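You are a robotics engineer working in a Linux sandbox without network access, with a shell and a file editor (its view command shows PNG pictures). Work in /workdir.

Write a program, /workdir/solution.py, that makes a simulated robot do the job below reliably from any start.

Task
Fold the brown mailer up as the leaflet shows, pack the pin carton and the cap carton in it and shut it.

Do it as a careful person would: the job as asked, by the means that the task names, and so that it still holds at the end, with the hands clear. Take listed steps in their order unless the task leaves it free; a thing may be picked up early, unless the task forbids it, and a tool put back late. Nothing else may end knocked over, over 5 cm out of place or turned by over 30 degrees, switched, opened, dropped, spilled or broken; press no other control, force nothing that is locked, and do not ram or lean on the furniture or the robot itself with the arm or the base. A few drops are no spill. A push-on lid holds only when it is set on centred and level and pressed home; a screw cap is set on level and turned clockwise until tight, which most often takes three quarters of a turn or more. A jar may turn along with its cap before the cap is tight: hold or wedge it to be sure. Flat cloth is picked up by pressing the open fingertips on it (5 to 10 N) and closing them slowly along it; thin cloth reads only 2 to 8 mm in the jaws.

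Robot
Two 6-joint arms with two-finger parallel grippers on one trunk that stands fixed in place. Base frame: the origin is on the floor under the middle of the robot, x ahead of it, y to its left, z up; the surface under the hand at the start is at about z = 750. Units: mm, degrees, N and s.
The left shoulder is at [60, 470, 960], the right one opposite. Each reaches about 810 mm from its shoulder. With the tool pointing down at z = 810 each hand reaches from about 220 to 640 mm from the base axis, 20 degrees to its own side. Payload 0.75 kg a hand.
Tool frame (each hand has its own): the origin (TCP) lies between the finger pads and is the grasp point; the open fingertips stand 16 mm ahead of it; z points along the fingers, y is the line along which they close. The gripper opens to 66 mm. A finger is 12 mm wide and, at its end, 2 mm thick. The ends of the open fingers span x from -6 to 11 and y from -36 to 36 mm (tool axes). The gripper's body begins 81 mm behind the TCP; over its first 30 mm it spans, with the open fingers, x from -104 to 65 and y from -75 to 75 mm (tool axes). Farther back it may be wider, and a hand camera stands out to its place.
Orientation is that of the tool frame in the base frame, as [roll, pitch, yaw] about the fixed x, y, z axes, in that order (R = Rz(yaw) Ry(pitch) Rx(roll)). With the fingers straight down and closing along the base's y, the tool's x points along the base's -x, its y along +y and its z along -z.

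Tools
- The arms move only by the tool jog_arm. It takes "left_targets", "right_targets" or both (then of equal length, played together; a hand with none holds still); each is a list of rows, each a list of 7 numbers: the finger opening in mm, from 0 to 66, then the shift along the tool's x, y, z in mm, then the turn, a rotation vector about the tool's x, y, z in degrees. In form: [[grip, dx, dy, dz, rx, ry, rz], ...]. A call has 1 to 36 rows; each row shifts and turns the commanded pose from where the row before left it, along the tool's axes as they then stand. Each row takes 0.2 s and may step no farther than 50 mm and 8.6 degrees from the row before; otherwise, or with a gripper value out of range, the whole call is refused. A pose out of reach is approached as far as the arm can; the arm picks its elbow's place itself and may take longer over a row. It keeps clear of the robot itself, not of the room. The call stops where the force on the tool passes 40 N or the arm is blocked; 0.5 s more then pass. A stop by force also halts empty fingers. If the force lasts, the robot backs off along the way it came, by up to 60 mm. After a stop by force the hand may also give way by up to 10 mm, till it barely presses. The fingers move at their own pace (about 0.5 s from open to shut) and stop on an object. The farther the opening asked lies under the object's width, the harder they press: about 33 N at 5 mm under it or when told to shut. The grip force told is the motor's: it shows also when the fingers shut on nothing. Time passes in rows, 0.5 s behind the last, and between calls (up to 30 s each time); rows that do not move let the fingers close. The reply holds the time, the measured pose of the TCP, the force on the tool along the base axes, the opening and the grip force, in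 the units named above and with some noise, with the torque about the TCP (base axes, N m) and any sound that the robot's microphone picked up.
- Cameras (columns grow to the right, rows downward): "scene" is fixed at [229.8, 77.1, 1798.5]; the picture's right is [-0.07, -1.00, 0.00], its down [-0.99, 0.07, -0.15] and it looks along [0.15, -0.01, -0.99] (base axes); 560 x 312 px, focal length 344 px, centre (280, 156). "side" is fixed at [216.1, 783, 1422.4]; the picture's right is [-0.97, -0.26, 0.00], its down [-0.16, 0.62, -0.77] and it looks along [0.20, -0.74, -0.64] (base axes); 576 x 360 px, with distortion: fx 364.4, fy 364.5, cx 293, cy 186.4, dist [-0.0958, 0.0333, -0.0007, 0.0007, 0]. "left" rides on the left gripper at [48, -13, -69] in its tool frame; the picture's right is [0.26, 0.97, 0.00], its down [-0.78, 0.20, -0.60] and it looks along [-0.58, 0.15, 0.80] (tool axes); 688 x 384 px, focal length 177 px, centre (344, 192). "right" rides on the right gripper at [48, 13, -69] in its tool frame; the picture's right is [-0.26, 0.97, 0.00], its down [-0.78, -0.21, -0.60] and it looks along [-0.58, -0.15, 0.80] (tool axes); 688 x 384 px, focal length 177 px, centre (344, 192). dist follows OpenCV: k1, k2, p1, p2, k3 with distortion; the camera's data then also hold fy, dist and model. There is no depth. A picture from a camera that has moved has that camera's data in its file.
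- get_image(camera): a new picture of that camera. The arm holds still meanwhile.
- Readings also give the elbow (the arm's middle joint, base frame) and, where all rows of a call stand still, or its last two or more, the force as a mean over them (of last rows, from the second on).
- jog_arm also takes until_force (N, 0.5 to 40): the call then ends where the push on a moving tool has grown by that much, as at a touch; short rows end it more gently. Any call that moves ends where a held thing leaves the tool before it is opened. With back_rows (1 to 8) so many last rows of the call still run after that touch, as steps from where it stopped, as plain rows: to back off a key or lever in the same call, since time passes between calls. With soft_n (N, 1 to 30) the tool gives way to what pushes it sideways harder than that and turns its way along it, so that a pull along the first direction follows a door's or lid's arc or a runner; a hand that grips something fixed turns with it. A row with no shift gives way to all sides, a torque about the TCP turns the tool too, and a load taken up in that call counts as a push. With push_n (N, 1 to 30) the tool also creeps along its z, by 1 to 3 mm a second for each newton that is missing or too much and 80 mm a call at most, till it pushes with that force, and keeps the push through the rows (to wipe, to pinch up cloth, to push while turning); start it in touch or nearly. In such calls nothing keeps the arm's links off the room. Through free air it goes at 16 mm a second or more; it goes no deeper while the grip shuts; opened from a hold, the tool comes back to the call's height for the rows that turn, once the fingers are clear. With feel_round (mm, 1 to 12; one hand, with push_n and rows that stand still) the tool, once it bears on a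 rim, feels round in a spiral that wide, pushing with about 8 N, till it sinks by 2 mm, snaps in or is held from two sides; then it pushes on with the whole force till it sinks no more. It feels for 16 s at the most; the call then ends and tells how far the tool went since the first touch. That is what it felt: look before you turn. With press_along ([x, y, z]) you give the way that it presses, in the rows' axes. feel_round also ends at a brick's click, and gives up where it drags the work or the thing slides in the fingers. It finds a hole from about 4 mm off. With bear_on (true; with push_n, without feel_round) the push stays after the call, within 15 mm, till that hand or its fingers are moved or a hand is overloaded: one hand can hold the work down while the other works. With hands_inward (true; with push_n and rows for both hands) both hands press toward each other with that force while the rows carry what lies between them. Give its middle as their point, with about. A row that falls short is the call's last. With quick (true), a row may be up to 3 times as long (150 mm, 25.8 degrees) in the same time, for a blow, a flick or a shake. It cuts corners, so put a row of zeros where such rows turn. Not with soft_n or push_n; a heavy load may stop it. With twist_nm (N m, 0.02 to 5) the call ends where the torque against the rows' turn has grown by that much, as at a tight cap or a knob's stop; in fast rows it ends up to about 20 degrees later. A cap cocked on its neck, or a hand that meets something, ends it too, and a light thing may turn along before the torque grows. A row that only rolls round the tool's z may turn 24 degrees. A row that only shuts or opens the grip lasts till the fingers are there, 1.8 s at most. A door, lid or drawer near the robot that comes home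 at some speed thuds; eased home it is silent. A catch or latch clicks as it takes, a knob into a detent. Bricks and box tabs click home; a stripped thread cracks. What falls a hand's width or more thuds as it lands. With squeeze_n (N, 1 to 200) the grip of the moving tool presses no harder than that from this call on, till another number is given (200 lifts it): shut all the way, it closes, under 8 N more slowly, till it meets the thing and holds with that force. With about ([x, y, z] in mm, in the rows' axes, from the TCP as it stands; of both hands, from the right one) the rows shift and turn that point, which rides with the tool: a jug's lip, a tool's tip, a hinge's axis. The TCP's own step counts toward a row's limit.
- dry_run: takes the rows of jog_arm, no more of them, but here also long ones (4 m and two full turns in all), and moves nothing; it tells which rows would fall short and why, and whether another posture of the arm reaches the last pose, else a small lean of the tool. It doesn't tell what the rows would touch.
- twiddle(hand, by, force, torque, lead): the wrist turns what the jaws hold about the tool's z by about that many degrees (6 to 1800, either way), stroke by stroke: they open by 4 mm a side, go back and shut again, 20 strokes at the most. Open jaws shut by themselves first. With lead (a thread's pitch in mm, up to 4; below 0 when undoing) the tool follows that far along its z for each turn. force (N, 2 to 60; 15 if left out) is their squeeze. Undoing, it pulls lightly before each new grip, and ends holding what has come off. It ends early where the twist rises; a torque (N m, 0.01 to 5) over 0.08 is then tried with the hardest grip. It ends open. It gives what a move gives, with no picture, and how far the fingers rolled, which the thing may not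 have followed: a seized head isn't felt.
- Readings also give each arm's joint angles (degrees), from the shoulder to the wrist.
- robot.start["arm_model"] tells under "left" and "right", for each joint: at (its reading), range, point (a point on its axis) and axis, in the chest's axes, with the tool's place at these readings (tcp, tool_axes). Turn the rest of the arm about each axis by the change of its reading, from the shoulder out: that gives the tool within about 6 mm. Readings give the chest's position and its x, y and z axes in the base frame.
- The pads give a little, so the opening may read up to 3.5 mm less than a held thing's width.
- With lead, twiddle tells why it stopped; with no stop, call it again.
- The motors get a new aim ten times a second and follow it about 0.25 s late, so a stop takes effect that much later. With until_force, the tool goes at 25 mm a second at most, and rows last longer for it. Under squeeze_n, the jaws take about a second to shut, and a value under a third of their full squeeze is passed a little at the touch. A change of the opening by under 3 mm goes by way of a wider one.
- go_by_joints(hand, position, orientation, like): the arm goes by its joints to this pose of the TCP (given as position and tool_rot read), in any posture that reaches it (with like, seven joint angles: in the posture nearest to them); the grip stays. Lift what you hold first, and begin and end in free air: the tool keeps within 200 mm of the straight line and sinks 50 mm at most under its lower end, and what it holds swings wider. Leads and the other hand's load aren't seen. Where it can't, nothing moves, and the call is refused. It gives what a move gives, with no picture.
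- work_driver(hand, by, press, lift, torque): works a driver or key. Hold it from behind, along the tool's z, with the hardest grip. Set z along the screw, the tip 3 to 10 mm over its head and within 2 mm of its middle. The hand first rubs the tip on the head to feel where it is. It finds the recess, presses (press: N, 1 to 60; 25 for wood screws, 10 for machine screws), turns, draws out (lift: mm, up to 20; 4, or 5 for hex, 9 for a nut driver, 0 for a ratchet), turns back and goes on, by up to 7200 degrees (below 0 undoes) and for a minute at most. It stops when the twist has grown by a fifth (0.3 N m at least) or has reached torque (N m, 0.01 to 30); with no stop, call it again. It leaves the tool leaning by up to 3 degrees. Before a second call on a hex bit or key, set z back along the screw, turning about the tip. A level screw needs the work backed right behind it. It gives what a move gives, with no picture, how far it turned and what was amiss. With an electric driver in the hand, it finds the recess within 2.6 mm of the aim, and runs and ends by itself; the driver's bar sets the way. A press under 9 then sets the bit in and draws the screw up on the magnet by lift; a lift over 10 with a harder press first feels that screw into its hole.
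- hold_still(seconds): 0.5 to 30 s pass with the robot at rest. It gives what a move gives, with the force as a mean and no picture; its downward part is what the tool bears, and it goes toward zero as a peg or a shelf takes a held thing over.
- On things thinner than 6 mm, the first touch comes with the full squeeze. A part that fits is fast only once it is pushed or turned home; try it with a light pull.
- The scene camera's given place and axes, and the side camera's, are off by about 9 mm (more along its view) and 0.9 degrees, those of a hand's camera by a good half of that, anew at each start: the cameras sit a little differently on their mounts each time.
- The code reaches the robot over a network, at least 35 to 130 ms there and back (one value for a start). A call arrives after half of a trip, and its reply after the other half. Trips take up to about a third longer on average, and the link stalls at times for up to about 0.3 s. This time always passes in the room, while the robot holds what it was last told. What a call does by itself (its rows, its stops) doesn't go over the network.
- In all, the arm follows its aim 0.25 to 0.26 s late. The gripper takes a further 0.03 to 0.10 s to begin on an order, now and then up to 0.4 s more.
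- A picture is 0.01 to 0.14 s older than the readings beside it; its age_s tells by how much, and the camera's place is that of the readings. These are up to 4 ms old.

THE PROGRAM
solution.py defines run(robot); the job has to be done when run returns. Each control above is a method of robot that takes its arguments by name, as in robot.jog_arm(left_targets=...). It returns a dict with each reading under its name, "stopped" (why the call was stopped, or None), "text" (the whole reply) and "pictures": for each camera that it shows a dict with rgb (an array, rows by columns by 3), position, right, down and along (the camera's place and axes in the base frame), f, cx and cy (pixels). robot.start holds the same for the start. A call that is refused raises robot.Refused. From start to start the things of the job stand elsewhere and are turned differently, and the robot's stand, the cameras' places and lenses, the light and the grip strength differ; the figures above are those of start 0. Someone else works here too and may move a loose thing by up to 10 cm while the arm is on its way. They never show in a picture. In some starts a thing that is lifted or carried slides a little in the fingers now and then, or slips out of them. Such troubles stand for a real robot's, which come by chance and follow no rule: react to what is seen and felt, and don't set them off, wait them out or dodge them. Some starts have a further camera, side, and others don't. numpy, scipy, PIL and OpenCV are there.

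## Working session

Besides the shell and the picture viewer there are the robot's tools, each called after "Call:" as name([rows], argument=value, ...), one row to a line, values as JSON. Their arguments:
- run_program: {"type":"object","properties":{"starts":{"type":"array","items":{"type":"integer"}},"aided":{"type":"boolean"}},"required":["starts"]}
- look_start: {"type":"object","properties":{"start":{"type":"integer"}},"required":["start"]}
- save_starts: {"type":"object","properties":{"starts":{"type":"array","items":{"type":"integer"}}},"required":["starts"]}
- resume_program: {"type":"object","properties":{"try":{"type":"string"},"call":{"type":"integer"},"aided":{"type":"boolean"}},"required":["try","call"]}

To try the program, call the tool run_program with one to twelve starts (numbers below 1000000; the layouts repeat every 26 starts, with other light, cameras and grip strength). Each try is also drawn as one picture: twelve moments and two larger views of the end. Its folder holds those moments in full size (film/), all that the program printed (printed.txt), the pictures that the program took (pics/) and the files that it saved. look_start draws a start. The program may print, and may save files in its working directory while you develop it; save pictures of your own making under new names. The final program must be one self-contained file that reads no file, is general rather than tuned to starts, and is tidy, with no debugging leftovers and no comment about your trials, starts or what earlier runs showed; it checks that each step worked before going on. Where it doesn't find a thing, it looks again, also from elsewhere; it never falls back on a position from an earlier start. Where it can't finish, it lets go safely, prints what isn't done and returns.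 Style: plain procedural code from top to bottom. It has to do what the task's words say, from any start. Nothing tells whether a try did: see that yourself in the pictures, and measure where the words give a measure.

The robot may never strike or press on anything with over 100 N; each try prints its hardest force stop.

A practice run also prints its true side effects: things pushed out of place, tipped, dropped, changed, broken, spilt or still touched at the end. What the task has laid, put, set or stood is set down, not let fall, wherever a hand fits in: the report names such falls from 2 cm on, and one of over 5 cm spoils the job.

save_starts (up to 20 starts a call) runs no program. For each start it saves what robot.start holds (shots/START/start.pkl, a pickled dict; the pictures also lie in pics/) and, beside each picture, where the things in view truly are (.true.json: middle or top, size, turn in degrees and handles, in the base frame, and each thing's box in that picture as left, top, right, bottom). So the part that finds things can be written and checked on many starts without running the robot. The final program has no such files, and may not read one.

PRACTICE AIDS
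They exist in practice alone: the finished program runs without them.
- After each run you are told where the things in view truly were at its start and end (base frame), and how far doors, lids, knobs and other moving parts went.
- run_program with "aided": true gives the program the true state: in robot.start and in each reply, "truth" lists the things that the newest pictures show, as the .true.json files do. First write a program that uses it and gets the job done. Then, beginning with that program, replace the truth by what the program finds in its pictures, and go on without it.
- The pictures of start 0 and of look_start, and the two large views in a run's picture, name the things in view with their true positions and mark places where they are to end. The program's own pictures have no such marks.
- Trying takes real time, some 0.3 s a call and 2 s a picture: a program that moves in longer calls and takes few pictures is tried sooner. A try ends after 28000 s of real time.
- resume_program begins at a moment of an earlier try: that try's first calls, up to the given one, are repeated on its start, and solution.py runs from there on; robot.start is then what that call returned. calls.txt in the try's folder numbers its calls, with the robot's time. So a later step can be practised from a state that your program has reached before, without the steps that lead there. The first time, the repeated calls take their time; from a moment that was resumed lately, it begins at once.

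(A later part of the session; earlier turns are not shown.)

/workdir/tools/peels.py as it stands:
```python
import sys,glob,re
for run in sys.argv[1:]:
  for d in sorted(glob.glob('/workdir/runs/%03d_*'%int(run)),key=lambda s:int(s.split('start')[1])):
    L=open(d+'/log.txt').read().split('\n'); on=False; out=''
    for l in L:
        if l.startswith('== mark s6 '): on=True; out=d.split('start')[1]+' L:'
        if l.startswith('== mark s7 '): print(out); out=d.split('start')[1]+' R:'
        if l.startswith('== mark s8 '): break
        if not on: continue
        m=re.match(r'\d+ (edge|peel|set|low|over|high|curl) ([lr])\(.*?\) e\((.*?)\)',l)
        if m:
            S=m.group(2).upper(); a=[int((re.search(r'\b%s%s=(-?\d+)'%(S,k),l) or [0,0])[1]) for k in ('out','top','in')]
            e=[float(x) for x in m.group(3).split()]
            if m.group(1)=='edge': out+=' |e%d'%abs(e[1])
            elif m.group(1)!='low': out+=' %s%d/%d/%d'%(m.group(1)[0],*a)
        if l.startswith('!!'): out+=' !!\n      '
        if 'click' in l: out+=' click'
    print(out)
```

Call:
run_program(starts=[0,2,4,6,8,9,11,15,16,19,21,23], aided=true)

```text
start 0: the program ran to its end; ended at 1171 s after 482 calls; force stops 0; side effects: none; picture: runs/071_start0/film.png
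truly, at the start (base frame, mm): brown mailer middle [386.0, 25.0, 751.0], turned -61.0 degrees; pin carton middle [337.0, 367.0, 758.0], turned -127.0 degrees; brown mailer inside top [390.0, 27.0, 753.0], turned -61.0 degrees; cap carton middle [389.0, -240.0, 759.0], turned -34.0 degrees; brown mailer left lid wing middle [480.0, 189.0, 751.0], turned to 0.0 degrees (shut 90.0, open 0.0); brown mailer left back ear middle [404.0, 158.0, 751.0], turned to 0.0 degrees (shut 90.0, open 0.0); brown mailer left inner wall middle [298.0, 185.0, 751.0], turned to -0.0 degrees (shut 90.0, open 0.0); brown mailer left wall top middle [314.0, 157.0, 751.0], turned to -0.0 degrees (shut 90.0, open 0.0); brown mailer left outer wall middle [329.0, 129.0, 751.0], turned to -0.0 degrees (shut 90.0, open 0.0); brown mailer lid middle [527.0, 102.0, 751.0], turned to -0.0 degrees (shut 90.0, open 0.0); brown mailer front wall middle [315.0, -14.0, 751.0], turned to 0.0 degrees (shut 90.0, open 0.0); brown mailer back wall middle [457.0, 64.0, 751.0], turned to -0.0 degrees (shut 90.0, open 0.0); brown mailer right front ear middle [368.0, -107.0, 751.0], turned to -0.0 degrees (shut 90.0, open 0.0); brown mailer tuck flap middle [593.0, 139.0, 751.0], turned to -0.0 degrees (shut 90.0, open 0.0); brown mailer left front ear middle [265.0, 81.0, 751.0], turned to -0.0 degrees (shut 90.0, open 0.0); brown mailer right outer wall middle [443.0, -78.0, 751.0], turned to -0.0 degrees (shut 90.0, open 0.0)
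truly, at the end (base frame, mm): brown mailer middle [390.0, 6.0, 751.0], turned -88.0 degrees; pin carton middle [390.0, 39.0, 761.0], turned -179.0 degrees; brown mailer inside top [394.0, 6.0, 753.0], turned -88.0 degrees; cap carton middle [390.0, -29.0, 762.0], turned 2.0 degrees; green plug middle [295.0, -505.0, 757.0], turned -90.0 degrees; red plug middle [367.0, -505.0, 757.0], turned -90.0 degrees; white plug middle [331.0, -583.0, 757.0], turned -90.0 degrees; blue plug middle [403.0, -585.0, 757.0], turned -90.0 degrees; black plug middle [439.0, -503.0, 757.0], turned -90.0 degrees; yellow plug middle [475.0, -585.0, 757.0], turned -90.0 degrees
truly, parts that move: brown mailer left lid wing turns from 90 (shut) to 0 (open) degrees: 0 at the start, 0 to 153.7 on the way, 91.4 at the end; brown mailer left back ear turns from 90 (shut) to 0 (open) degrees: 0 at the start, -40.2 to 145.7 on the way, 89.5 at the end; brown mailer left inner wall turns from 90 (shut) to 0 (open) degrees: -0 at the start, -0 to 119.7 on the way, 101.8 at the end; brown mailer left wall top turns from 90 (shut) to 0 (open) degrees: -0 at the start, -0.1 to 98.5 on the way, 77.3 at the end; brown mailer left outer wall turns from 90 (shut) to 0 (open) degrees: -0 at the start, -0.1 to 90.4 on the way, 89.7 at the end; brown mailer lid turns from 90 (shut) to 0 (open) degrees: -0 at the start, -3.5 to 91.4 on the way, 91.4 at the end; brown mailer front wall turns from 90 (shut) to 0 (open) degrees: 0 at the start, 0 to 141.8 on the way, 87.1 at the end; brown mailer back wall turns from 90 (shut) to 0 (open) degrees: -0 at the start, -0.1 to 151.2 on the way, 91.3 at the end
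SUMMARY step 13 t 1171.4 real 1535 ['2:the cap carton has moved'] [-4 2 1 y1]

start 2: the program ran to its end; ended at 1129 s after 455 calls; force stops 0; side effects: none; picture: runs/071_start2/film.png
truly, at the start (base frame, mm): brown mailer middle [390.0, 0.0, 751.0], turned -114.0 degrees; pin carton middle [494.0, 417.0, 758.0], turned 158.0 degrees; brown mailer inside top [394.0, -2.0, 753.0], turned -114.0 degrees; cap carton middle [373.0, -272.0, 759.0], turned 87.0 degrees; brown mailer right front ear middle [273.0, -65.0, 751.0], turned to -0.0 degrees (shut 90.0, open 0.0); brown mailer right outer wall middle [341.0, -107.0, 751.0], turned to -0.0 degrees (shut 90.0, open 0.0); brown mailer right wall top middle [328.0, -137.0, 751.0], turned to -0.0 degrees (shut 90.0, open 0.0); brown mailer right inner wall middle [315.0, -166.0, 751.0], turned to -0.0 degrees (shut 90.0, open 0.0); brown mailer front wall middle [317.0, 33.0, 751.0], turned to 0.0 degrees (shut 90.0, open 0.0); brown mailer right back ear middle [418.0, -131.0, 751.0], turned to 0.0 degrees (shut 90.0, open 0.0); brown mailer back wall middle [464.0, -34.0, 751.0], turned to -0.0 degrees (shut 90.0, open 0.0); brown mailer left front ear middle [362.0, 131.0, 751.0], turned to -0.0 degrees (shut 90.0, open 0.0); brown mailer left inner wall middle [466.0, 166.0, 751.0], turned to -0.0 degrees (shut 90.0, open 0.0); brown mailer left wall top middle [453.0, 137.0, 751.0], turned to -0.0 degrees (shut 90.0, open 0.0); brown mailer right lid wing middle [496.0, -156.0, 751.0], turned to 0.0 degrees (shut 90.0, open 0.0); brown mailer left outer wall middle [439.0, 107.0, 751.0], turned to -0.0 degrees (shut 90.0, open 0.0)
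truly, at the end (base frame, mm): brown mailer middle [396.0, 2.0, 751.0], turned -89.0 degrees; pin carton middle [398.0, 35.0, 761.0], turned 0.0 degrees; brown mailer inside top [400.0, 2.0, 753.0], turned -89.0 degrees; cap carton middle [395.0, -33.0, 762.0], turned -179.0 degrees; white plug middle [331.0, -533.0, 757.0], turned -90.0 degrees; green plug middle [295.0, -455.0, 757.0], turned -90.0 degrees; red plug middle [367.0, -455.0, 757.0], turned -90.0 degrees; blue plug middle [403.0, -535.0, 757.0], turned -90.0 degrees; black plug middle [439.0, -453.0, 757.0], turned -90.0 degrees; yellow plug middle [475.0, -535.0, 757.0], turned -90.0 degrees
truly, parts that move: brown mailer right front ear turns from 90 (shut) to 0 (open) degrees: -0 at the start, -12.4 to 146.4 on the way, 89.4 at the end; brown mailer right outer wall turns from 90 (shut) to 0 (open) degrees: -0 at the start, -1.5 to 90.4 on the way, 89.6 at the end; brown mailer right wall top turns from 90 (shut) to 0 (open) degrees: -0 at the start, -0.7 to 99.1 on the way, 79.3 at the end; brown mailer right inner wall turns from 90 (shut) to 0 (open) degrees: -0 at the start, -0.2 to 110.6 on the way, 99.8 at the end; brown mailer front wall turns from 90 (shut) to 0 (open) degrees: 0 at the start, 0 to 140.8 on the way, 87.9 at the end; brown mailer right back ear turns from 90 (shut) to 0 (open) degrees: 0 at the start, -39.7 to 147.2 on the way, 89.5 at the end; brown mailer back wall turns from 90 (shut) to 0 (open) degrees: -0 at the start, -0.1 to 151.1 on the way, 91.3 at the end; brown mailer left front ear turns from 90 (shut) to 0 (open) degrees: -0 at the start, -12.4 to 144.4 on the way, 89.4 at the end
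SUMMARY step 13 t 1128.5 real 1465  [0 1 1 y0]

start 4: the program ran to its end; ended at 1146 s after 454 calls; force stops 0; side effects: none; picture: runs/071_start4/film.png
truly, at the start (base frame, mm): brown mailer middle [307.0, 38.0, 751.0], turned -110.0 degrees; pin carton middle [419.0, 330.0, 758.0], turned -1.0 degrees; brown mailer inside top [311.0, 37.0, 753.0], turned -110.0 degrees; cap carton middle [497.0, -163.0, 759.0], turned 172.0 degrees; brown mailer right back ear middle [345.0, -90.0, 751.0], turned to 0.0 degrees (shut 90.0, open 0.0); brown mailer right outer wall middle [267.0, -73.0, 751.0], turned to -0.0 degrees (shut 90.0, open 0.0); brown mailer right lid wing middle [425.0, -109.0, 751.0], turned to 0.0 degrees (shut 90.0, open 0.0); brown mailer right wall top middle [256.0, -104.0, 751.0], turned to -0.0 degrees (shut 90.0, open 0.0); brown mailer back wall middle [383.0, 11.0, 751.0], turned to -0.0 degrees (shut 90.0, open 0.0); brown mailer right inner wall middle [245.0, -134.0, 751.0], turned to -0.0 degrees (shut 90.0, open 0.0); brown mailer lid middle [458.0, -16.0, 751.0], turned to -0.0 degrees (shut 90.0, open 0.0); brown mailer right front ear middle [196.0, -36.0, 751.0], turned to -0.0 degrees (shut 90.0, open 0.0); brown mailer left inner wall middle [369.0, 210.0, 751.0], turned to -0.0 degrees (shut 90.0, open 0.0); brown mailer left wall top middle [358.0, 180.0, 751.0], turned to -0.0 degrees (shut 90.0, open 0.0); brown mailer front wall middle [231.0, 65.0, 751.0], turned to 0.0 degrees (shut 90.0, open 0.0); brown mailer left outer wall middle [347.0, 149.0, 751.0], turned to -0.0 degrees (shut 90.0, open 0.0)
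truly, at the end (base frame, mm): brown mailer middle [385.0, 7.0, 751.0], turned -91.0 degrees; pin carton middle [387.0, 35.0, 761.0], turned -2.0 degrees; brown mailer inside top [389.0, 7.0, 753.0], turned -91.0 degrees; cap carton middle [387.0, -29.0, 762.0], turned 179.0 degrees; green plug middle [295.0, -555.0, 757.0], turned -90.0 degrees; red plug middle [367.0, -555.0, 757.0], turned -90.0 degrees; white plug middle [331.0, -633.0, 757.0], turned -90.0 degrees; black plug middle [439.0, -553.0, 757.0], turned -90.0 degrees; blue plug middle [403.0, -635.0, 757.0], turned -90.0 degrees; yellow plug middle [475.0, -635.0, 757.0], turned -90.0 degrees
truly, parts that move: brown mailer right back ear turns from 90 (shut) to 0 (open) degrees: 0 at the start, -35.7 to 143.4 on the way, 89.5 at the end; brown mailer right outer wall turns from 90 (shut) to 0 (open) degrees: -0 at the start, -1.6 to 90.4 on the way, 89.6 at the end; brown mailer right lid wing turns from 90 (shut) to 0 (open) degrees: 0 at the start, -11 to 155.4 on the way, 91.3 at the end; brown mailer right wall top turns from 90 (shut) to 0 (open) degrees: -0 at the start, -0.6 to 98.6 on the way, 84 at the end; brown mailer back wall turns from 90 (shut) to 0 (open) degrees: -0 at the start, -0.1 to 150.1 on the way, 91.3 at the end; brown mailer right inner wall turns from 90 (shut) to 0 (open) degrees: -0 at the start, -0.3 to 114.2 on the way, 95.3 at the end; brown mailer lid turns from 90 (shut) to 0 (open) degrees: -0 at the start, -0.3 to 91.3 on the way, 91.3 at the end; brown mailer right front ear turns from 90 (shut) to 0 (open) degrees: -0 at the start, -20.5 to 139.9 on the way, 89.4 at the end
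SUMMARY step 13 t 1145.7 real 1567  [1 3 1 y1]

start 6: the program ran to its end; ended at 1204 s after 506 calls; force stops 0; side effects: none; picture: runs/071_start6/film.png
truly, at the start (base frame, mm): brown mailer middle [309.0, -25.0, 751.0], turned -103.0 degrees; pin carton middle [427.0, 301.0, 758.0], turned -121.0 degrees; brown mailer inside top [313.0, -26.0, 753.0], turned -103.0 degrees; cap carton middle [285.0, -317.0, 759.0], turned 104.0 degrees; brown mailer left inner wall middle [351.0, 152.0, 751.0], turned to -0.0 degrees (shut 90.0, open 0.0); brown mailer left wall top middle [344.0, 121.0, 751.0], turned to -0.0 degrees (shut 90.0, open 0.0); brown mailer left outer wall middle [336.0, 89.0, 751.0], turned to -0.0 degrees (shut 90.0, open 0.0); brown mailer left back ear middle [411.0, 61.0, 751.0], turned to 0.0 degrees (shut 90.0, open 0.0); brown mailer right back ear middle [362.0, -148.0, 751.0], turned to 0.0 degrees (shut 90.0, open 0.0); brown mailer right outer wall middle [282.0, -140.0, 751.0], turned to -0.0 degrees (shut 90.0, open 0.0); brown mailer right wall top middle [275.0, -172.0, 751.0], turned to -0.0 degrees (shut 90.0, open 0.0); brown mailer left front ear middle [257.0, 97.0, 751.0], turned to -0.0 degrees (shut 90.0, open 0.0); brown mailer right inner wall middle [267.0, -203.0, 751.0], turned to -0.0 degrees (shut 90.0, open 0.0); brown mailer back wall middle [388.0, -44.0, 751.0], turned to -0.0 degrees (shut 90.0, open 0.0); brown mailer right lid wing middle [443.0, -158.0, 751.0], turned to 0.0 degrees (shut 90.0, open 0.0); brown mailer right front ear middle [207.0, -112.0, 751.0], turned to -0.0 degrees (shut 90.0, open 0.0)
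truly, at the end (base frame, mm): brown mailer middle [402.0, -1.0, 751.0], turned -89.0 degrees; pin carton middle [400.0, 32.0, 761.0], turned 2.0 degrees; brown mailer inside top [406.0, -1.0, 753.0], turned -89.0 degrees; cap carton middle [404.0, -30.0, 762.0], turned 180.0 degrees; green plug middle [295.0, -555.0, 757.0], turned -90.0 degrees; red plug middle [367.0, -555.0, 757.0], turned -90.0 degrees; white plug middle [331.0, -633.0, 757.0], turned -90.0 degrees; black plug middle [439.0, -553.0, 757.0], turned -90.0 degrees; blue plug middle [403.0, -635.0, 757.0], turned -90.0 degrees; yellow plug middle [475.0, -635.0, 757.0], turned -90.0 degrees
truly, parts that move: brown mailer left inner wall turns from 90 (shut) to 0 (open) degrees: -0 at the start, -0.3 to 112.4 on the way, 98.9 at the end; brown mailer left wall top turns from 90 (shut) to 0 (open) degrees: -0 at the start, -0.3 to 99.5 on the way, 80.3 at the end; brown mailer left outer wall turns from 90 (shut) to 0 (open) degrees: -0 at the start, -0.1 to 90.4 on the way, 89.6 at the end; brown mailer left back ear turns from 90 (shut) to 0 (open) degrees: 0 at the start, -40.5 to 144.8 on the way, 89.5 at the end; brown mailer right back ear turns from 90 (shut) to 0 (open) degrees: 0 at the start, -40.5 to 144.1 on the way, 89.5 at the end; brown mailer right outer wall turns from 90 (shut) to 0 (open) degrees: -0 at the start, -1.3 to 90.4 on the way, 89.6 at the end; brown mailer right wall top turns from 90 (shut) to 0 (open) degrees: -0 at the start, -1 to 98.4 on the way, 78.5 at the end; brown mailer left front ear turns from 90 (shut) to 0 (open) degrees: -0 at the start, -13.8 to 150.7 on the way, 89.4 at the end
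SUMMARY step 13 t 1204.2 real 1575 ['9:a carton slipped out of the fingers', '9:a carton slipped out of the fingers', '10:the cap carton has moved'] [5 1 1 y0]

start 8: the program ran to its end; ended at 1154 s after 459 calls; force stops 0; side effects: none; picture: runs/071_start8/film.png
truly, at the start (base frame, mm): brown mailer middle [395.0, -1.0, 751.0], turned -89.0 degrees; pin carton middle [552.0, 268.0, 758.0], turned 50.0 degrees; brown mailer inside top [399.0, 0.0, 753.0], turned -89.0 degrees; cap carton middle [401.0, -291.0, 759.0], turned 64.0 degrees; brown mailer right front ear middle [318.0, -110.0, 751.0], turned to -0.0 degrees (shut 90.0, open 0.0); brown mailer right outer wall middle [398.0, -119.0, 751.0], turned to -0.0 degrees (shut 90.0, open 0.0); brown mailer right wall top middle [399.0, -151.0, 751.0], turned to -0.0 degrees (shut 90.0, open 0.0); brown mailer right inner wall middle [400.0, -183.0, 751.0], turned to -0.0 degrees (shut 90.0, open 0.0); brown mailer front wall middle [315.0, -3.0, 751.0], turned to 0.0 degrees (shut 90.0, open 0.0); brown mailer right back ear middle [477.0, -106.0, 751.0], turned to 0.0 degrees (shut 90.0, open 0.0); brown mailer back wall middle [476.0, 1.0, 751.0], turned to -0.0 degrees (shut 90.0, open 0.0); brown mailer left front ear middle [313.0, 105.0, 751.0], turned to -0.0 degrees (shut 90.0, open 0.0); brown mailer right lid wing middle [558.0, -95.0, 751.0], turned to 0.0 degrees (shut 90.0, open 0.0); brown mailer left outer wall middle [392.0, 117.0, 751.0], turned to -0.0 degrees (shut 90.0, open 0.0); brown mailer lid middle [556.0, 3.0, 751.0], turned to -0.0 degrees (shut 90.0, open 0.0); brown mailer left back ear middle [472.0, 109.0, 751.0], turned to 0.0 degrees (shut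 90.0, open 0.0)
truly, at the end (base frame, mm): brown mailer middle [384.0, -3.0, 751.0], turned -91.0 degrees; pin carton middle [383.0, 28.0, 761.0], turned 0.0 degrees; brown mailer inside top [388.0, -3.0, 753.0], turned -91.0 degrees; cap carton middle [387.0, -36.0, 762.0], turned 179.0 degrees; green plug middle [345.0, -555.0, 757.0], turned -90.0 degrees; red plug middle [417.0, -555.0, 757.0], turned -90.0 degrees; white plug middle [381.0, -633.0, 757.0], turned -90.0 degrees; black plug middle [489.0, -553.0, 757.0], turned -90.0 degrees; blue plug middle [453.0, -635.0, 757.0], turned -90.0 degrees; yellow plug middle [525.0, -635.0, 757.0], turned -90.0 degrees
truly, parts that move: brown mailer right front ear turns from 90 (shut) to 0 (open) degrees: -0 at the start, -11.3 to 141.9 on the way, 89.4 at the end; brown mailer right outer wall turns from 90 (shut) to 0 (open) degrees: -0 at the start, -1.6 to 90.4 on the way, 89.5 at the end; brown mailer right wall top turns from 90 (shut) to 0 (open) degrees: -0 at the start, -0.3 to 98.3 on the way, 87 at the end; brown mailer right inner wall turns from 90 (shut) to 0 (open) degrees: -0 at the start, -0.3 to 108.9 on the way, 92.3 at the end; brown mailer front wall turns from 90 (shut) to 0 (open) degrees: 0 at the start, 0 to 140.3 on the way, 86.3 at the end; brown mailer right back ear turns from 90 (shut) to 0 (open) degrees: 0 at the start, -33.7 to 147.1 on the way, 89.5 at the end; brown mailer back wall turns from 90 (shut) to 0 (open) degrees: -0 at the start, -0 to 149.6 on the way, 91.3 at the end; brown mailer left front ear turns from 90 (shut) to 0 (open) degrees: -0 at the start, -11.3 to 142.5 on the way, 89.4 at the end
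SUMMARY step 13 t 1153.7 real 1488 ['2:the cap carton has moved'] [-4 -2 1 y0]

start 9: the program ran to its end; ended at 1097 s after 440 calls; force stops 0; side effects: none; picture: runs/071_start9/film.png
truly, at the start (base frame, mm): brown mailer middle [355.0, -44.0, 751.0], turned -77.0 degrees; pin carton middle [342.0, 241.0, 758.0], turned -112.0 degrees; brown mailer inside top [359.0, -43.0, 753.0], turned -77.0 degrees; cap carton middle [569.0, -387.0, 759.0], turned 65.0 degrees; brown mailer left wall top middle [322.0, 103.0, 751.0], turned to -0.0 degrees (shut 90.0, open 0.0); brown mailer left inner wall middle [315.0, 134.0, 751.0], turned to -0.0 degrees (shut 90.0, open 0.0); brown mailer left outer wall middle [329.0, 71.0, 751.0], turned to -0.0 degrees (shut 90.0, open 0.0); brown mailer left back ear middle [409.0, 78.0, 751.0], turned to 0.0 degrees (shut 90.0, open 0.0); brown mailer left front ear middle [254.0, 43.0, 751.0], turned to -0.0 degrees (shut 90.0, open 0.0); brown mailer right front ear middle [301.0, -166.0, 751.0], turned to -0.0 degrees (shut 90.0, open 0.0); brown mailer right outer wall middle [381.0, -159.0, 751.0], turned to -0.0 degrees (shut 90.0, open 0.0); brown mailer right wall top middle [388.0, -191.0, 751.0], turned to -0.0 degrees (shut 90.0, open 0.0); brown mailer left lid wing middle [490.0, 87.0, 751.0], turned to 0.0 degrees (shut 90.0, open 0.0); brown mailer front wall middle [276.0, -62.0, 751.0], turned to 0.0 degrees (shut 90.0, open 0.0); brown mailer right inner wall middle [395.0, -222.0, 751.0], turned to -0.0 degrees (shut 90.0, open 0.0); brown mailer back wall middle [434.0, -26.0, 751.0], turned to -0.0 degrees (shut 90.0, open 0.0)
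truly, at the end (base frame, mm): brown mailer middle [387.0, -3.0, 751.0], turned -92.0 degrees; pin carton middle [390.0, 29.0, 761.0], turned 179.0 degrees; brown mailer inside top [391.0, -3.0, 753.0], turned -92.0 degrees; cap carton middle [390.0, -37.0, 762.0], turned 178.0 degrees; green plug middle [345.0, -605.0, 757.0], turned -90.0 degrees; red plug middle [417.0, -605.0, 757.0], turned -90.0 degrees; white plug middle [381.0, -683.0, 757.0], turned -90.0 degrees; black plug middle [489.0, -603.0, 757.0], turned -90.0 degrees; blue plug middle [453.0, -685.0, 757.0], turned -90.0 degrees; yellow plug middle [525.0, -685.0, 757.0], turned -90.0 degrees
truly, parts that move: brown mailer left wall top turns from 90 (shut) to 0 (open) degrees: -0 at the start, -0.5 to 98.4 on the way, 83.4 at the end; brown mailer left inner wall turns from 90 (shut) to 0 (open) degrees: -0 at the start, -0.6 to 109.1 on the way, 95.8 at the end; brown mailer left outer wall turns from 90 (shut) to 0 (open) degrees: -0 at the start, -0.2 to 90.4 on the way, 89.6 at the end; brown mailer left back ear turns from 90 (shut) to 0 (open) degrees: 0 at the start, -33.3 to 146.7 on the way, 89.5 at the end; brown mailer left front ear turns from 90 (shut) to 0 (open) degrees: -0 at the start, -12.4 to 139.5 on the way, 89.4 at the end; brown mailer right front ear turns from 90 (shut) to 0 (open) degrees: -0 at the start, -12.4 to 142.8 on the way, 89.4 at the end; brown mailer right outer wall turns from 90 (shut) to 0 (open) degrees: -0 at the start, -1.6 to 90.4 on the way, 89.6 at the end; brown mailer right wall top turns from 90 (shut) to 0 (open) degrees: -0 at the start, -5.1 to 98.6 on the way, 82.9 at the end
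SUMMARY step 13 t 1097.2 real 1442  [1 -2 1 y0]

start 11: the program ran to its end; ended at 1128 s after 435 calls; force stops 0; side effects: none; picture: runs/071_start11/film.png
truly, at the start (base frame, mm): brown mailer middle [300.0, -83.0, 751.0], turned -66.0 degrees; pin carton middle [385.0, 143.0, 758.0], turned -122.0 degrees; brown mailer inside top [303.0, -82.0, 753.0], turned -66.0 degrees; cap carton middle [295.0, -326.0, 759.0], turned 116.0 degrees; brown mailer right inner wall middle [374.0, -250.0, 751.0], turned to -0.0 degrees (shut 90.0, open 0.0); brown mailer right wall top middle [361.0, -221.0, 751.0], turned to -0.0 degrees (shut 90.0, open 0.0); brown mailer left back ear middle [328.0, 47.0, 751.0], turned to 0.0 degrees (shut 90.0, open 0.0); brown mailer right outer wall middle [348.0, -191.0, 751.0], turned to -0.0 degrees (shut 90.0, open 0.0); brown mailer left lid wing middle [406.0, 72.0, 751.0], turned to 0.0 degrees (shut 90.0, open 0.0); brown mailer right back ear middle [416.0, -149.0, 751.0], turned to 0.0 degrees (shut 90.0, open 0.0); brown mailer left outer wall middle [251.0, 24.0, 751.0], turned to -0.0 degrees (shut 90.0, open 0.0); brown mailer left wall top middle [238.0, 54.0, 751.0], turned to -0.0 degrees (shut 90.0, open 0.0); brown mailer right front ear middle [271.0, -214.0, 751.0], turned to -0.0 degrees (shut 90.0, open 0.0); brown mailer left inner wall middle [225.0, 83.0, 751.0], turned to -0.0 degrees (shut 90.0, open 0.0); brown mailer back wall middle [374.0, -50.0, 751.0], turned to -0.0 degrees (shut 90.0, open 0.0); brown mailer lid middle [446.0, -18.0, 751.0], turned to -0.0 degrees (shut 90.0, open 0.0)
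truly, at the end (base frame, mm): brown mailer middle [393.0, 3.0, 751.0], turned -91.0 degrees; pin carton middle [396.0, 36.0, 761.0], turned 179.0 degrees; brown mailer inside top [397.0, 3.0, 753.0], turned -91.0 degrees; cap carton middle [393.0, -29.0, 762.0], turned 178.0 degrees; red plug middle [317.0, -655.0, 757.0], turned -90.0 degrees; green plug middle [245.0, -655.0, 757.0], turned -90.0 degrees; black plug middle [389.0, -653.0, 757.0], turned -90.0 degrees; white plug middle [281.0, -733.0, 757.0], turned -90.0 degrees; blue plug middle [353.0, -735.0, 757.0], turned -90.0 degrees
truly, parts that move: brown mailer right inner wall turns from 90 (shut) to 0 (open) degrees: -0 at the start, -0.4 to 112.4 on the way, 98.1 at the end; brown mailer right wall top turns from 90 (shut) to 0 (open) degrees: -0 at the start, -0.7 to 98.6 on the way, 81.1 at the end; brown mailer left back ear turns from 90 (shut) to 0 (open) degrees: 0 at the start, -42.8 to 143.5 on the way, 89.5 at the end; brown mailer right outer wall turns from 90 (shut) to 0 (open) degrees: -0 at the start, -1.4 to 90.4 on the way, 89.6 at the end; brown mailer left lid wing turns from 90 (shut) to 0 (open) degrees: 0 at the start, 0 to 150.8 on the way, 89 at the end; brown mailer right back ear turns from 90 (shut) to 0 (open) degrees: 0 at the start, -42.8 to 147.9 on the way, 89.5 at the end; brown mailer left outer wall turns from 90 (shut) to 0 (open) degrees: -0 at the start, -0.1 to 90.4 on the way, 89.6 at the end; brown mailer left wall top turns from 90 (shut) to 0 (open) degrees: -0 at the start, -0 to 98.3 on the way, 79.4 at the end
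SUMMARY step 13 t 1128.4 real 1494  [1 -3 1 y-1]

start 15: the program ran to its end; ended at 1110 s after 442 calls; force stops 0; side effects: none; picture: runs/071_start15/film.png
truly, at the start (base frame, mm): brown mailer middle [317.0, 61.0, 751.0], turned -84.0 degrees; pin carton middle [315.0, 365.0, 758.0], turned -115.0 degrees; brown mailer inside top [321.0, 61.0, 753.0], turned -84.0 degrees; cap carton middle [522.0, -155.0, 759.0], turned 100.0 degrees; blue plug middle [403.0, -585.0, 757.0], turned -90.0 degrees; white plug middle [331.0, -583.0, 757.0], turned -90.0 degrees; yellow plug middle [475.0, -585.0, 757.0], turned -90.0 degrees; red plug middle [367.0, -505.0, 757.0], turned -90.0 degrees; brown mailer left back ear middle [384.0, 177.0, 751.0], turned to 0.0 degrees (shut 90.0, open 0.0); black plug middle [439.0, -503.0, 757.0], turned -90.0 degrees; brown mailer left wall top middle [300.0, 211.0, 751.0], turned to -0.0 degrees (shut 90.0, open 0.0); green plug middle [295.0, -505.0, 757.0], turned -90.0 degrees; brown mailer left inner wall middle [296.0, 243.0, 751.0], turned to -0.0 degrees (shut 90.0, open 0.0); brown mailer left outer wall middle [304.0, 178.0, 751.0], turned to -0.0 degrees (shut 90.0, open 0.0); brown mailer left lid wing middle [465.0, 177.0, 751.0], turned to 0.0 degrees (shut 90.0, open 0.0); brown mailer left front ear middle [226.0, 159.0, 751.0], turned to -0.0 degrees (shut 90.0, open 0.0)
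truly, at the end (base frame, mm): brown mailer middle [392.0, 0.0, 751.0], turned -92.0 degrees; pin carton middle [393.0, 30.0, 761.0], turned 179.0 degrees; brown mailer inside top [396.0, 0.0, 753.0], turned -92.0 degrees; cap carton middle [391.0, -35.0, 762.0], turned 178.0 degrees; green plug middle [295.0, -505.0, 757.0], turned -90.0 degrees; red plug middle [367.0, -505.0, 757.0], turned -90.0 degrees; white plug middle [331.0, -583.0, 757.0], turned -90.0 degrees; blue plug middle [403.0, -585.0, 757.0], turned -90.0 degrees; black plug middle [439.0, -503.0, 757.0], turned -90.0 degrees; yellow plug middle [475.0, -585.0, 757.0], turned -90.0 degrees
truly, parts that move: brown mailer left back ear turns from 90 (shut) to 0 (open) degrees: 0 at the start, -32 to 146.6 on the way, 89.5 at the end; brown mailer left wall top turns from 90 (shut) to 0 (open) degrees: -0 at the start, -0.6 to 98.1 on the way, 75.8 at the end; brown mailer left inner wall turns from 90 (shut) to 0 (open) degrees: -0 at the start, -0.6 to 119.3 on the way, 103.3 at the end; brown mailer left outer wall turns from 90 (shut) to 0 (open) degrees: -0 at the start, -0.1 to 90.4 on the way, 89.7 at the end; brown mailer left lid wing turns from 90 (shut) to 0 (open) degrees: 0 at the start, 0 to 156.1 on the way, 89 at the end; brown mailer left front ear turns from 90 (shut) to 0 (open) degrees: -0 at the start, -19.8 to 143.6 on the way, 89.4 at the end; brown mailer front wall turns from 90 (shut) to 0 (open) degrees: 0 at the start, 0 to 143.4 on the way, 85.2 at the end; brown mailer back wall turns from 90 (shut) to 0 (open) degrees: -0 at the start, -0 to 149.2 on the way, 91.3 at the end
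SUMMARY step 13 t 1110.4 real 1537  [1 -3 1 y-1]

start 16: the program ran to its end; ended at 1148 s after 449 calls; force stops 0; side effects: none; picture: runs/071_start16/film.png
truly, at the start (base frame, mm): brown mailer middle [351.0, 62.0, 751.0], turned -75.0 degrees; pin carton middle [439.0, 362.0, 758.0], turned 80.0 degrees; brown mailer inside top [355.0, 63.0, 753.0], turned -75.0 degrees; cap carton middle [479.0, -260.0, 759.0], turned 124.0 degrees; brown mailer right front ear middle [302.0, -63.0, 751.0], turned to -0.0 degrees (shut 90.0, open 0.0); brown mailer right wall top middle [390.0, -84.0, 751.0], turned to -0.0 degrees (shut 90.0, open 0.0); brown mailer right outer wall middle [382.0, -52.0, 751.0], turned to -0.0 degrees (shut 90.0, open 0.0); brown mailer right inner wall middle [399.0, -115.0, 751.0], turned to -0.0 degrees (shut 90.0, open 0.0); brown mailer right back ear middle [456.0, -21.0, 751.0], turned to 0.0 degrees (shut 90.0, open 0.0); brown mailer front wall middle [273.0, 41.0, 751.0], turned to 0.0 degrees (shut 90.0, open 0.0); brown mailer left back ear middle [400.0, 186.0, 751.0], turned to 0.0 degrees (shut 90.0, open 0.0); brown mailer left wall top middle [312.0, 208.0, 751.0], turned to -0.0 degrees (shut 90.0, open 0.0); brown mailer left inner wall middle [304.0, 238.0, 751.0], turned to -0.0 degrees (shut 90.0, open 0.0); brown mailer left outer wall middle [321.0, 176.0, 751.0], turned to -0.0 degrees (shut 90.0, open 0.0); brown mailer back wall middle [430.0, 83.0, 751.0], turned to -0.0 degrees (shut 90.0, open 0.0); brown mailer left lid wing middle [481.0, 199.0, 751.0], turned to 0.0 degrees (shut 90.0, open 0.0)
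truly, at the end (base frame, mm): brown mailer middle [394.0, -5.0, 751.0], turned -89.0 degrees; pin carton middle [392.0, 30.0, 761.0], turned 1.0 degrees; brown mailer inside top [398.0, -5.0, 753.0], turned -89.0 degrees; cap carton middle [398.0, -35.0, 762.0], turned -180.0 degrees; green plug middle [345.0, -505.0, 757.0], turned -90.0 degrees; white plug middle [381.0, -583.0, 757.0], turned -90.0 degrees; red plug middle [417.0, -505.0, 757.0], turned -90.0 degrees; blue plug middle [453.0, -585.0, 757.0], turned -90.0 degrees; black plug middle [489.0, -503.0, 757.0], turned -90.0 degrees; yellow plug middle [525.0, -585.0, 757.0], turned -90.0 degrees
truly, parts that move: brown mailer right front ear turns from 90 (shut) to 0 (open) degrees: -0 at the start, -12.5 to 141.4 on the way, 89.4 at the end; brown mailer right wall top turns from 90 (shut) to 0 (open) degrees: -0 at the start, -0.7 to 98.2 on the way, 79 at the end; brown mailer right outer wall turns from 90 (shut) to 0 (open) degrees: -0 at the start, -1.5 to 90.4 on the way, 89.6 at the end; brown mailer right inner wall turns from 90 (shut) to 0 (open) degrees: -0 at the start, -0.3 to 114.3 on the way, 100.1 at the end; brown mailer right back ear turns from 90 (shut) to 0 (open) degrees: 0 at the start, -35.1 to 150 on the way, 89.5 at the end; brown mailer front wall turns from 90 (shut) to 0 (open) degrees: 0 at the start, 0 to 140.8 on the way, 84.7 at the end; brown mailer left back ear turns from 90 (shut) to 0 (open) degrees: 0 at the start, -35.1 to 142.6 on the way, 89.5 at the end; brown mailer left wall top turns from 90 (shut) to 0 (open) degrees: -0 at the start, -0.2 to 98.2 on the way, 79 at the end
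SUMMARY step 13 t 1148.2 real 1562  [1 -6 1 y-1]

start 19: the program ran to its end; ended at 1097 s after 441 calls; force stops 0; side effects: none; picture: runs/071_start19/film.png
truly, at the start (base frame, mm): brown mailer middle [360.0, 138.0, 751.0], turned -97.0 degrees; pin carton middle [527.0, 322.0, 758.0], turned 124.0 degrees; brown mailer inside top [364.0, 137.0, 753.0], turned -97.0 degrees; cap carton middle [332.0, -237.0, 759.0], turned -78.0 degrees; brown mailer left wall top middle [379.0, 287.0, 751.0], turned to -0.0 degrees (shut 90.0, open 0.0); brown mailer left outer wall middle [374.0, 255.0, 751.0], turned to -0.0 degrees (shut 90.0, open 0.0); brown mailer left inner wall middle [383.0, 319.0, 751.0], turned to -0.0 degrees (shut 90.0, open 0.0); brown mailer left back ear middle [452.0, 234.0, 751.0], turned to 0.0 degrees (shut 90.0, open 0.0); brown mailer left front ear middle [294.0, 254.0, 751.0], turned to -0.0 degrees (shut 90.0, open 0.0); brown mailer left lid wing middle [531.0, 215.0, 751.0], turned to 0.0 degrees (shut 90.0, open 0.0); brown mailer back wall middle [440.0, 127.0, 751.0], turned to -0.0 degrees (shut 90.0, open 0.0); brown mailer right inner wall middle [336.0, -44.0, 751.0], turned to -0.0 degrees (shut 90.0, open 0.0); brown mailer right wall top middle [340.0, -12.0, 751.0], turned to -0.0 degrees (shut 90.0, open 0.0); brown mailer right front ear middle [267.0, 41.0, 751.0], turned to -0.0 degrees (shut 90.0, open 0.0); brown mailer right outer wall middle [345.0, 21.0, 751.0], turned to -0.0 degrees (shut 90.0, open 0.0); brown mailer lid middle [519.0, 117.0, 751.0], turned to -0.0 degrees (shut 90.0, open 0.0)
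truly, at the end (base frame, mm): brown mailer middle [388.0, 1.0, 751.0], turned -89.0 degrees; pin carton middle [387.0, 31.0, 761.0], turned 1.0 degrees; brown mailer inside top [392.0, 1.0, 753.0], turned -89.0 degrees; cap carton middle [389.0, -33.0, 762.0], turned 1.0 degrees; white plug middle [331.0, -533.0, 757.0], turned -90.0 degrees; green plug middle [295.0, -455.0, 757.0], turned -90.0 degrees; red plug middle [367.0, -455.0, 757.0], turned -90.0 degrees; blue plug middle [403.0, -535.0, 757.0], turned -90.0 degrees; black plug middle [439.0, -453.0, 757.0], turned -90.0 degrees; yellow plug middle [475.0, -535.0, 757.0], turned -90.0 degrees
truly, parts that move: brown mailer left wall top turns from 90 (shut) to 0 (open) degrees: -0 at the start, -0.2 to 99.8 on the way, 80.6 at the end; brown mailer left outer wall turns from 90 (shut) to 0 (open) degrees: -0 at the start, -0.1 to 90.4 on the way, 89.6 at the end; brown mailer left inner wall turns from 90 (shut) to 0 (open) degrees: -0 at the start, -0.1 to 111.9 on the way, 98.7 at the end; brown mailer left back ear turns from 90 (shut) to 0 (open) degrees: 0 at the start, -34.6 to 144.5 on the way, 89.5 at the end; brown mailer left front ear turns from 90 (shut) to 0 (open) degrees: -0 at the start, -16.3 to 153.1 on the way, 89.5 at the end; brown mailer left lid wing turns from 90 (shut) to 0 (open) degrees: 0 at the start, 0 to 157.8 on the way, 89 at the end; brown mailer back wall turns from 90 (shut) to 0 (open) degrees: -0 at the start, -0.1 to 149.8 on the way, 91.3 at the end; brown mailer right inner wall turns from 90 (shut) to 0 (open) degrees: -0 at the start, -0.8 to 112.9 on the way, 101.2 at the end
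SUMMARY step 13 t 1097.4 real 1537  [-2 -1 1 y-1]

start 21: the program ran to its end; ended at 1112 s after 441 calls; force stops 0; side effects: none; picture: runs/071_start21/film.png
truly, at the start (base frame, mm): brown mailer middle [406.0, -31.0, 751.0], turned -115.0 degrees; pin carton middle [399.0, 241.0, 758.0], turned 170.0 degrees; brown mailer inside top [410.0, -33.0, 753.0], turned -115.0 degrees; cap carton middle [419.0, -391.0, 759.0], turned -177.0 degrees; brown mailer right wall top middle [343.0, -168.0, 751.0], turned to -0.0 degrees (shut 90.0, open 0.0); brown mailer right outer wall middle [357.0, -138.0, 751.0], turned to -0.0 degrees (shut 90.0, open 0.0); brown mailer right inner wall middle [330.0, -197.0, 751.0], turned to -0.0 degrees (shut 90.0, open 0.0); brown mailer right front ear middle [289.0, -95.0, 751.0], turned to -0.0 degrees (shut 90.0, open 0.0); brown mailer left front ear middle [379.0, 100.0, 751.0], turned to -0.0 degrees (shut 90.0, open 0.0); brown mailer right back ear middle [433.0, -162.0, 751.0], turned to 0.0 degrees (shut 90.0, open 0.0); brown mailer front wall middle [333.0, 3.0, 751.0], turned to 0.0 degrees (shut 90.0, open 0.0); brown mailer left outer wall middle [455.0, 76.0, 751.0], turned to -0.0 degrees (shut 90.0, open 0.0); brown mailer left wall top middle [469.0, 106.0, 751.0], turned to -0.0 degrees (shut 90.0, open 0.0); brown mailer left inner wall middle [483.0, 135.0, 751.0], turned to -0.0 degrees (shut 90.0, open 0.0); brown mailer back wall middle [480.0, -65.0, 751.0], turned to -0.0 degrees (shut 90.0, open 0.0); brown mailer right lid wing middle [511.0, -188.0, 751.0], turned to 0.0 degrees (shut 90.0, open 0.0)
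truly, at the end (base frame, mm): brown mailer middle [394.0, 2.0, 751.0], turned -89.0 degrees; pin carton middle [393.0, 36.0, 761.0], turned 1.0 degrees; brown mailer inside top [398.0, 2.0, 753.0], turned -89.0 degrees; cap carton middle [390.0, -30.0, 762.0], turned 1.0 degrees; green plug middle [395.0, -605.0, 757.0], turned -90.0 degrees; red plug middle [467.0, -605.0, 757.0], turned -90.0 degrees; white plug middle [431.0, -683.0, 757.0], turned -90.0 degrees; black plug middle [539.0, -603.0, 757.0], turned -90.0 degrees; blue plug middle [503.0, -685.0, 757.0], turned -90.0 degrees; yellow plug middle [575.0, -685.0, 757.0], turned -90.0 degrees
truly, parts that move: brown mailer right wall top turns from 90 (shut) to 0 (open) degrees: -0 at the start, -0.8 to 98.5 on the way, 84.4 at the end; brown mailer right outer wall turns from 90 (shut) to 0 (open) degrees: -0 at the start, -1.5 to 90.4 on the way, 89.5 at the end; brown mailer right inner wall turns from 90 (shut) to 0 (open) degrees: -0 at the start, -0.4 to 110.4 on the way, 94.9 at the end; brown mailer right front ear turns from 90 (shut) to 0 (open) degrees: -0 at the start, -16.8 to 145.7 on the way, 89.4 at the end; brown mailer left front ear turns from 90 (shut) to 0 (open) degrees: -0 at the start, -16.8 to 143.7 on the way, 89.4 at the end; brown mailer right back ear turns from 90 (shut) to 0 (open) degrees: 0 at the start, -36.1 to 146.9 on the way, 89.5 at the end; brown mailer front wall turns from 90 (shut) to 0 (open) degrees: 0 at the start, 0 to 142.3 on the way, 84.9 at the end; brown mailer left outer wall turns from 90 (shut) to 0 (open) degrees: -0 at the start, -0.1 to 90.4 on the way, 89.6 at the end
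SUMMARY step 13 t 1111.7 real 1483  [-6 -1 1 y-1]

start 23: the program ran to its end; ended at 1126 s after 454 calls; force stops 0; side effects: none; picture: runs/071_start23/film.png
truly, at the start (base frame, mm): brown mailer middle [371.0, 30.0, 751.0], turned -86.0 degrees; pin carton middle [373.0, 336.0, 758.0], turned -93.0 degrees; brown mailer inside top [375.0, 30.0, 753.0], turned -86.0 degrees; cap carton middle [301.0, -339.0, 759.0], turned -10.0 degrees; brown mailer right inner wall middle [383.0, -152.0, 751.0], turned to -0.0 degrees (shut 90.0, open 0.0); brown mailer right wall top middle [381.0, -121.0, 751.0], turned to -0.0 degrees (shut 90.0, open 0.0); brown mailer right front ear middle [299.0, -83.0, 751.0], turned to -0.0 degrees (shut 90.0, open 0.0); brown mailer right outer wall middle [379.0, -88.0, 751.0], turned to -0.0 degrees (shut 90.0, open 0.0); brown mailer left front ear middle [284.0, 132.0, 751.0], turned to -0.0 degrees (shut 90.0, open 0.0); brown mailer left outer wall middle [362.0, 148.0, 751.0], turned to -0.0 degrees (shut 90.0, open 0.0); brown mailer left wall top middle [360.0, 180.0, 751.0], turned to -0.0 degrees (shut 90.0, open 0.0); brown mailer right back ear middle [457.0, -72.0, 751.0], turned to 0.0 degrees (shut 90.0, open 0.0); brown mailer left inner wall middle [358.0, 212.0, 751.0], turned to -0.0 degrees (shut 90.0, open 0.0); brown mailer front wall middle [290.0, 24.0, 751.0], turned to 0.0 degrees (shut 90.0, open 0.0); brown mailer left back ear middle [443.0, 143.0, 751.0], turned to 0.0 degrees (shut 90.0, open 0.0); brown mailer back wall middle [452.0, 35.0, 751.0], turned to -0.0 degrees (shut 90.0, open 0.0)
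truly, at the end (base frame, mm): brown mailer middle [389.0, 12.0, 751.0], turned -89.0 degrees; pin carton middle [393.0, 41.0, 761.0], turned -178.0 degrees; brown mailer inside top [393.0, 12.0, 753.0], turned -89.0 degrees; cap carton middle [391.0, -22.0, 762.0], turned 1.0 degrees; green plug middle [295.0, -555.0, 757.0], turned -90.0 degrees; red plug middle [367.0, -555.0, 757.0], turned -90.0 degrees; white plug middle [331.0, -633.0, 757.0], turned -90.0 degrees; black plug middle [439.0, -553.0, 757.0], turned -90.0 degrees; blue plug middle [403.0, -635.0, 757.0], turned -90.0 degrees; yellow plug middle [475.0, -635.0, 757.0], turned -90.0 degrees
truly, parts that move: brown mailer right inner wall turns from 90 (shut) to 0 (open) degrees: -0 at the start, -0.7 to 114.9 on the way, 101.2 at the end; brown mailer right wall top turns from 90 (shut) to 0 (open) degrees: -0 at the start, -0.8 to 98.4 on the way, 77.9 at the end; brown mailer right front ear turns from 90 (shut) to 0 (open) degrees: -0 at the start, -12.1 to 138.3 on the way, 89.4 at the end; brown mailer right outer wall turns from 90 (shut) to 0 (open) degrees: -0 at the start, -1.5 to 90.4 on the way, 89.6 at the end; brown mailer left front ear turns from 90 (shut) to 0 (open) degrees: -0 at the start, -12.1 to 139.1 on the way, 89.4 at the end; brown mailer left outer wall turns from 90 (shut) to 0 (open) degrees: -0 at the start, -0.1 to 90.4 on the way, 89.7 at the end; brown mailer left wall top turns from 90 (shut) to 0 (open) degrees: -0 at the start, -0 to 98.8 on the way, 76.5 at the end; brown mailer right back ear turns from 90 (shut) to 0 (open) degrees: 0 at the start, -31.3 to 144.1 on the way, 89.5 at the end
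SUMMARY step 13 t 1125.8 real 1498  [-2 4 1 y0]
```

```bash
cd /workdir; for s in 0 2 4 6 8 9 11 15 16 19 21 23; do echo -n "$s: "; grep -E "^[0-9]+ end" runs/071_start$s/log.txt | sed -E 's/ ?\b[LR](out|top|in|be|fe)=-?[0-9]+//g' | tr '\n' ' '; grep -E "^[0-9]+ LOC s\+r" runs/071_start$s/log.txt | tail -1 | grep -oE "sh[0-9.]+|\{.*\}" | sed -E 's/ ?\b[LR](out|top|in|be|fe|w)=-?[0-9]+//g' | tr '\n' ' '; echo; done; python3 tools/peels.py 71
```

```text
0: 476 end [0 1 1 y2] Llidw=91 Rlidw=91 b=91 f=87 lid=91 tuck=88 sh0.93 {b=92 f=87 lid=89 tuck=87} 
2: 449 end [2 1 1 y0] Llidw=91 Rlidw=89 b=91 f=88 lid=91 tuck=88 sh0.91 {b=91 f=90 lid=84 tuck=87} 
4: 448 end [-1 4 1 y-1] Llidw=90 Rlidw=91 b=91 f=86 lid=91 tuck=88 sh0.85 {b=92 f=85 lid=89 tuck=87} 
6: 500 end [10 1 1 y1] Llidw=92 Rlidw=92 f=85 lid=91 tuck=88 sh0.69 {b=92 f=86 lid=90 tuck=86} 
8: 453 end [-2 -1 1 y1] Llidw=93 Rlidw=92 b=91 f=86 lid=91 tuck=88 sh0.90 {b=89 f=88 lid=88 tuck=86} 
9: 434 end [-1 -1 1 y-1] Llidw=90 Rlidw=93 b=91 f=86 lid=91 tuck=88 sh0.76 {b=92 f=87 lid=92 tuck=90} 
11: 429 end [2 -2 1 y0] Llidw=89 Rlidw=92 b=91 f=83 lid=91 tuck=88 sh0.74 {b=91 f=83 lid=90 tuck=85} 
15: 436 end [0 -2 1 y-3] Llidw=89 Rlidw=92 b=91 f=85 lid=91 tuck=88 sh0.87 {b=91 f=86 lid=90 tuck=84} 
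16: 443 end [3 -8 1 y-1] Llidw=89 Rlidw=89 b=91 f=85 lid=91 tuck=88 sh0.83 {b=91 f=85 lid=89 tuck=86} 
19: 435 end [-2 0 1 y1] Llidw=89 Rlidw=91 b=91 f=85 lid=91 tuck=88 sh0.88 {b=90 f=88 lid=89 tuck=85} 
21: 435 end [2 0 1 y0] Llidw=90 Rlidw=92 b=91 f=85 lid=91 tuck=88 sh0.92 {b=94 f=82 lid=91 tuck=90} 
23: 448 end [0 4 1 y1] Llidw=89 Rlidw=92 b=91 f=87 lid=91 tuck=88 sh0.84 {b=91 f=88 lid=93 tuck=90} 
0 L: |e1 p18/10/10 s4/0/0 |e11 p19/10/10 s5/0/0 o90/72/11 click
0 R: |e2 p14/10/22 s0/0/10 |e15 p14/9/22 s0/0/10 o90/50/35 click
2 L: |e9 p16/12/12 s2/0/0 |e12 p20/9/8 s6/0/0 o90/73/12 click
2 R: |e1 p0/12/40 s0/0/18 |e16 p12/7/30 s0/0/19 o90/47/39 click
4 L: |e3 p18/11/10 s4/0/0 |e8 p21/9/8 s6/0/0 o90/69/9 click
4 R: |e2 p12/9/27 s0/0/14 |e15 p12/8/26 s0/0/14 o90/53/32 click
6 L: |e2 p20/11/10 s5/0/0 |e14 p24/8/7 s8/0/0 o90/68/9 click
6 R: |e2 p0/14/36 s0/0/15 |e14 p11/7/27 s0/0/16 o89/54/35 click
8 L: |e2 p18/10/9 s3/0/0 |e11 p19/9/8 s5/0/0 o90/68/10 click
8 R: |e2 p17/10/10 s2/0/0 |e12 p17/11/11 s3/0/0 o90/65/18 click
9 L: |e3 p17/11/10 s3/0/0 |e7 p19/9/8 s5/0/0 o90/67/12 click
9 R: |e0 p18/11/10 s4/0/0 |e5 p17/12/12 s4/0/0 o90/68/12 click
11 L: |e9 p19/10/9 s4/0/0 |e13 p19/9/8 s5/0/0 o90/71/13 click
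11 R: |e1 p0/0/0 s0/0/0 |e2 p18/10/12 s3/0/3 o90/66/17 click
15 L: |e2 p18/11/10 s4/0/0 |e7 p19/10/9 s5/0/0 o89/73/13 click
15 R: |e1 p0/15/32 s0/2/13 |e13 p10/11/24 s0/3/14 o88/64/28 click
16 L: |e4 p19/10/9 s4/0/0 |e12 p20/9/8 s6/0/0 o90/69/9 click
16 R: |e1 p18/10/9 s4/0/0 |e12 p19/10/9 s5/0/0 o90/75/10 click
19 L: |e11 p23/9/8 s7/0/0 |e12 p24/8/7 s8/0/0 o90/73/9 click
19 R: |e9 p17/12/12 s2/0/0 |e12 p18/12/11 s5/0/0 o90/66/14 click
21 L: |e3 p18/11/10 s3/0/0 |e11 p18/10/10 s4/0/0 o89/68/16 click
21 R: |e1 p0/12/38 s0/0/17 |e16 p12/7/28 s0/0/18 o90/52/36 click
23 L: |e10 p20/10/9 s5/0/0 |e12 p21/8/7 s6/0/0 o90/67/9 click
23 R: |e4 p17/12/11 s2/0/0 |e14 p20/10/9 s5/0/0 o90/68/10 click
```

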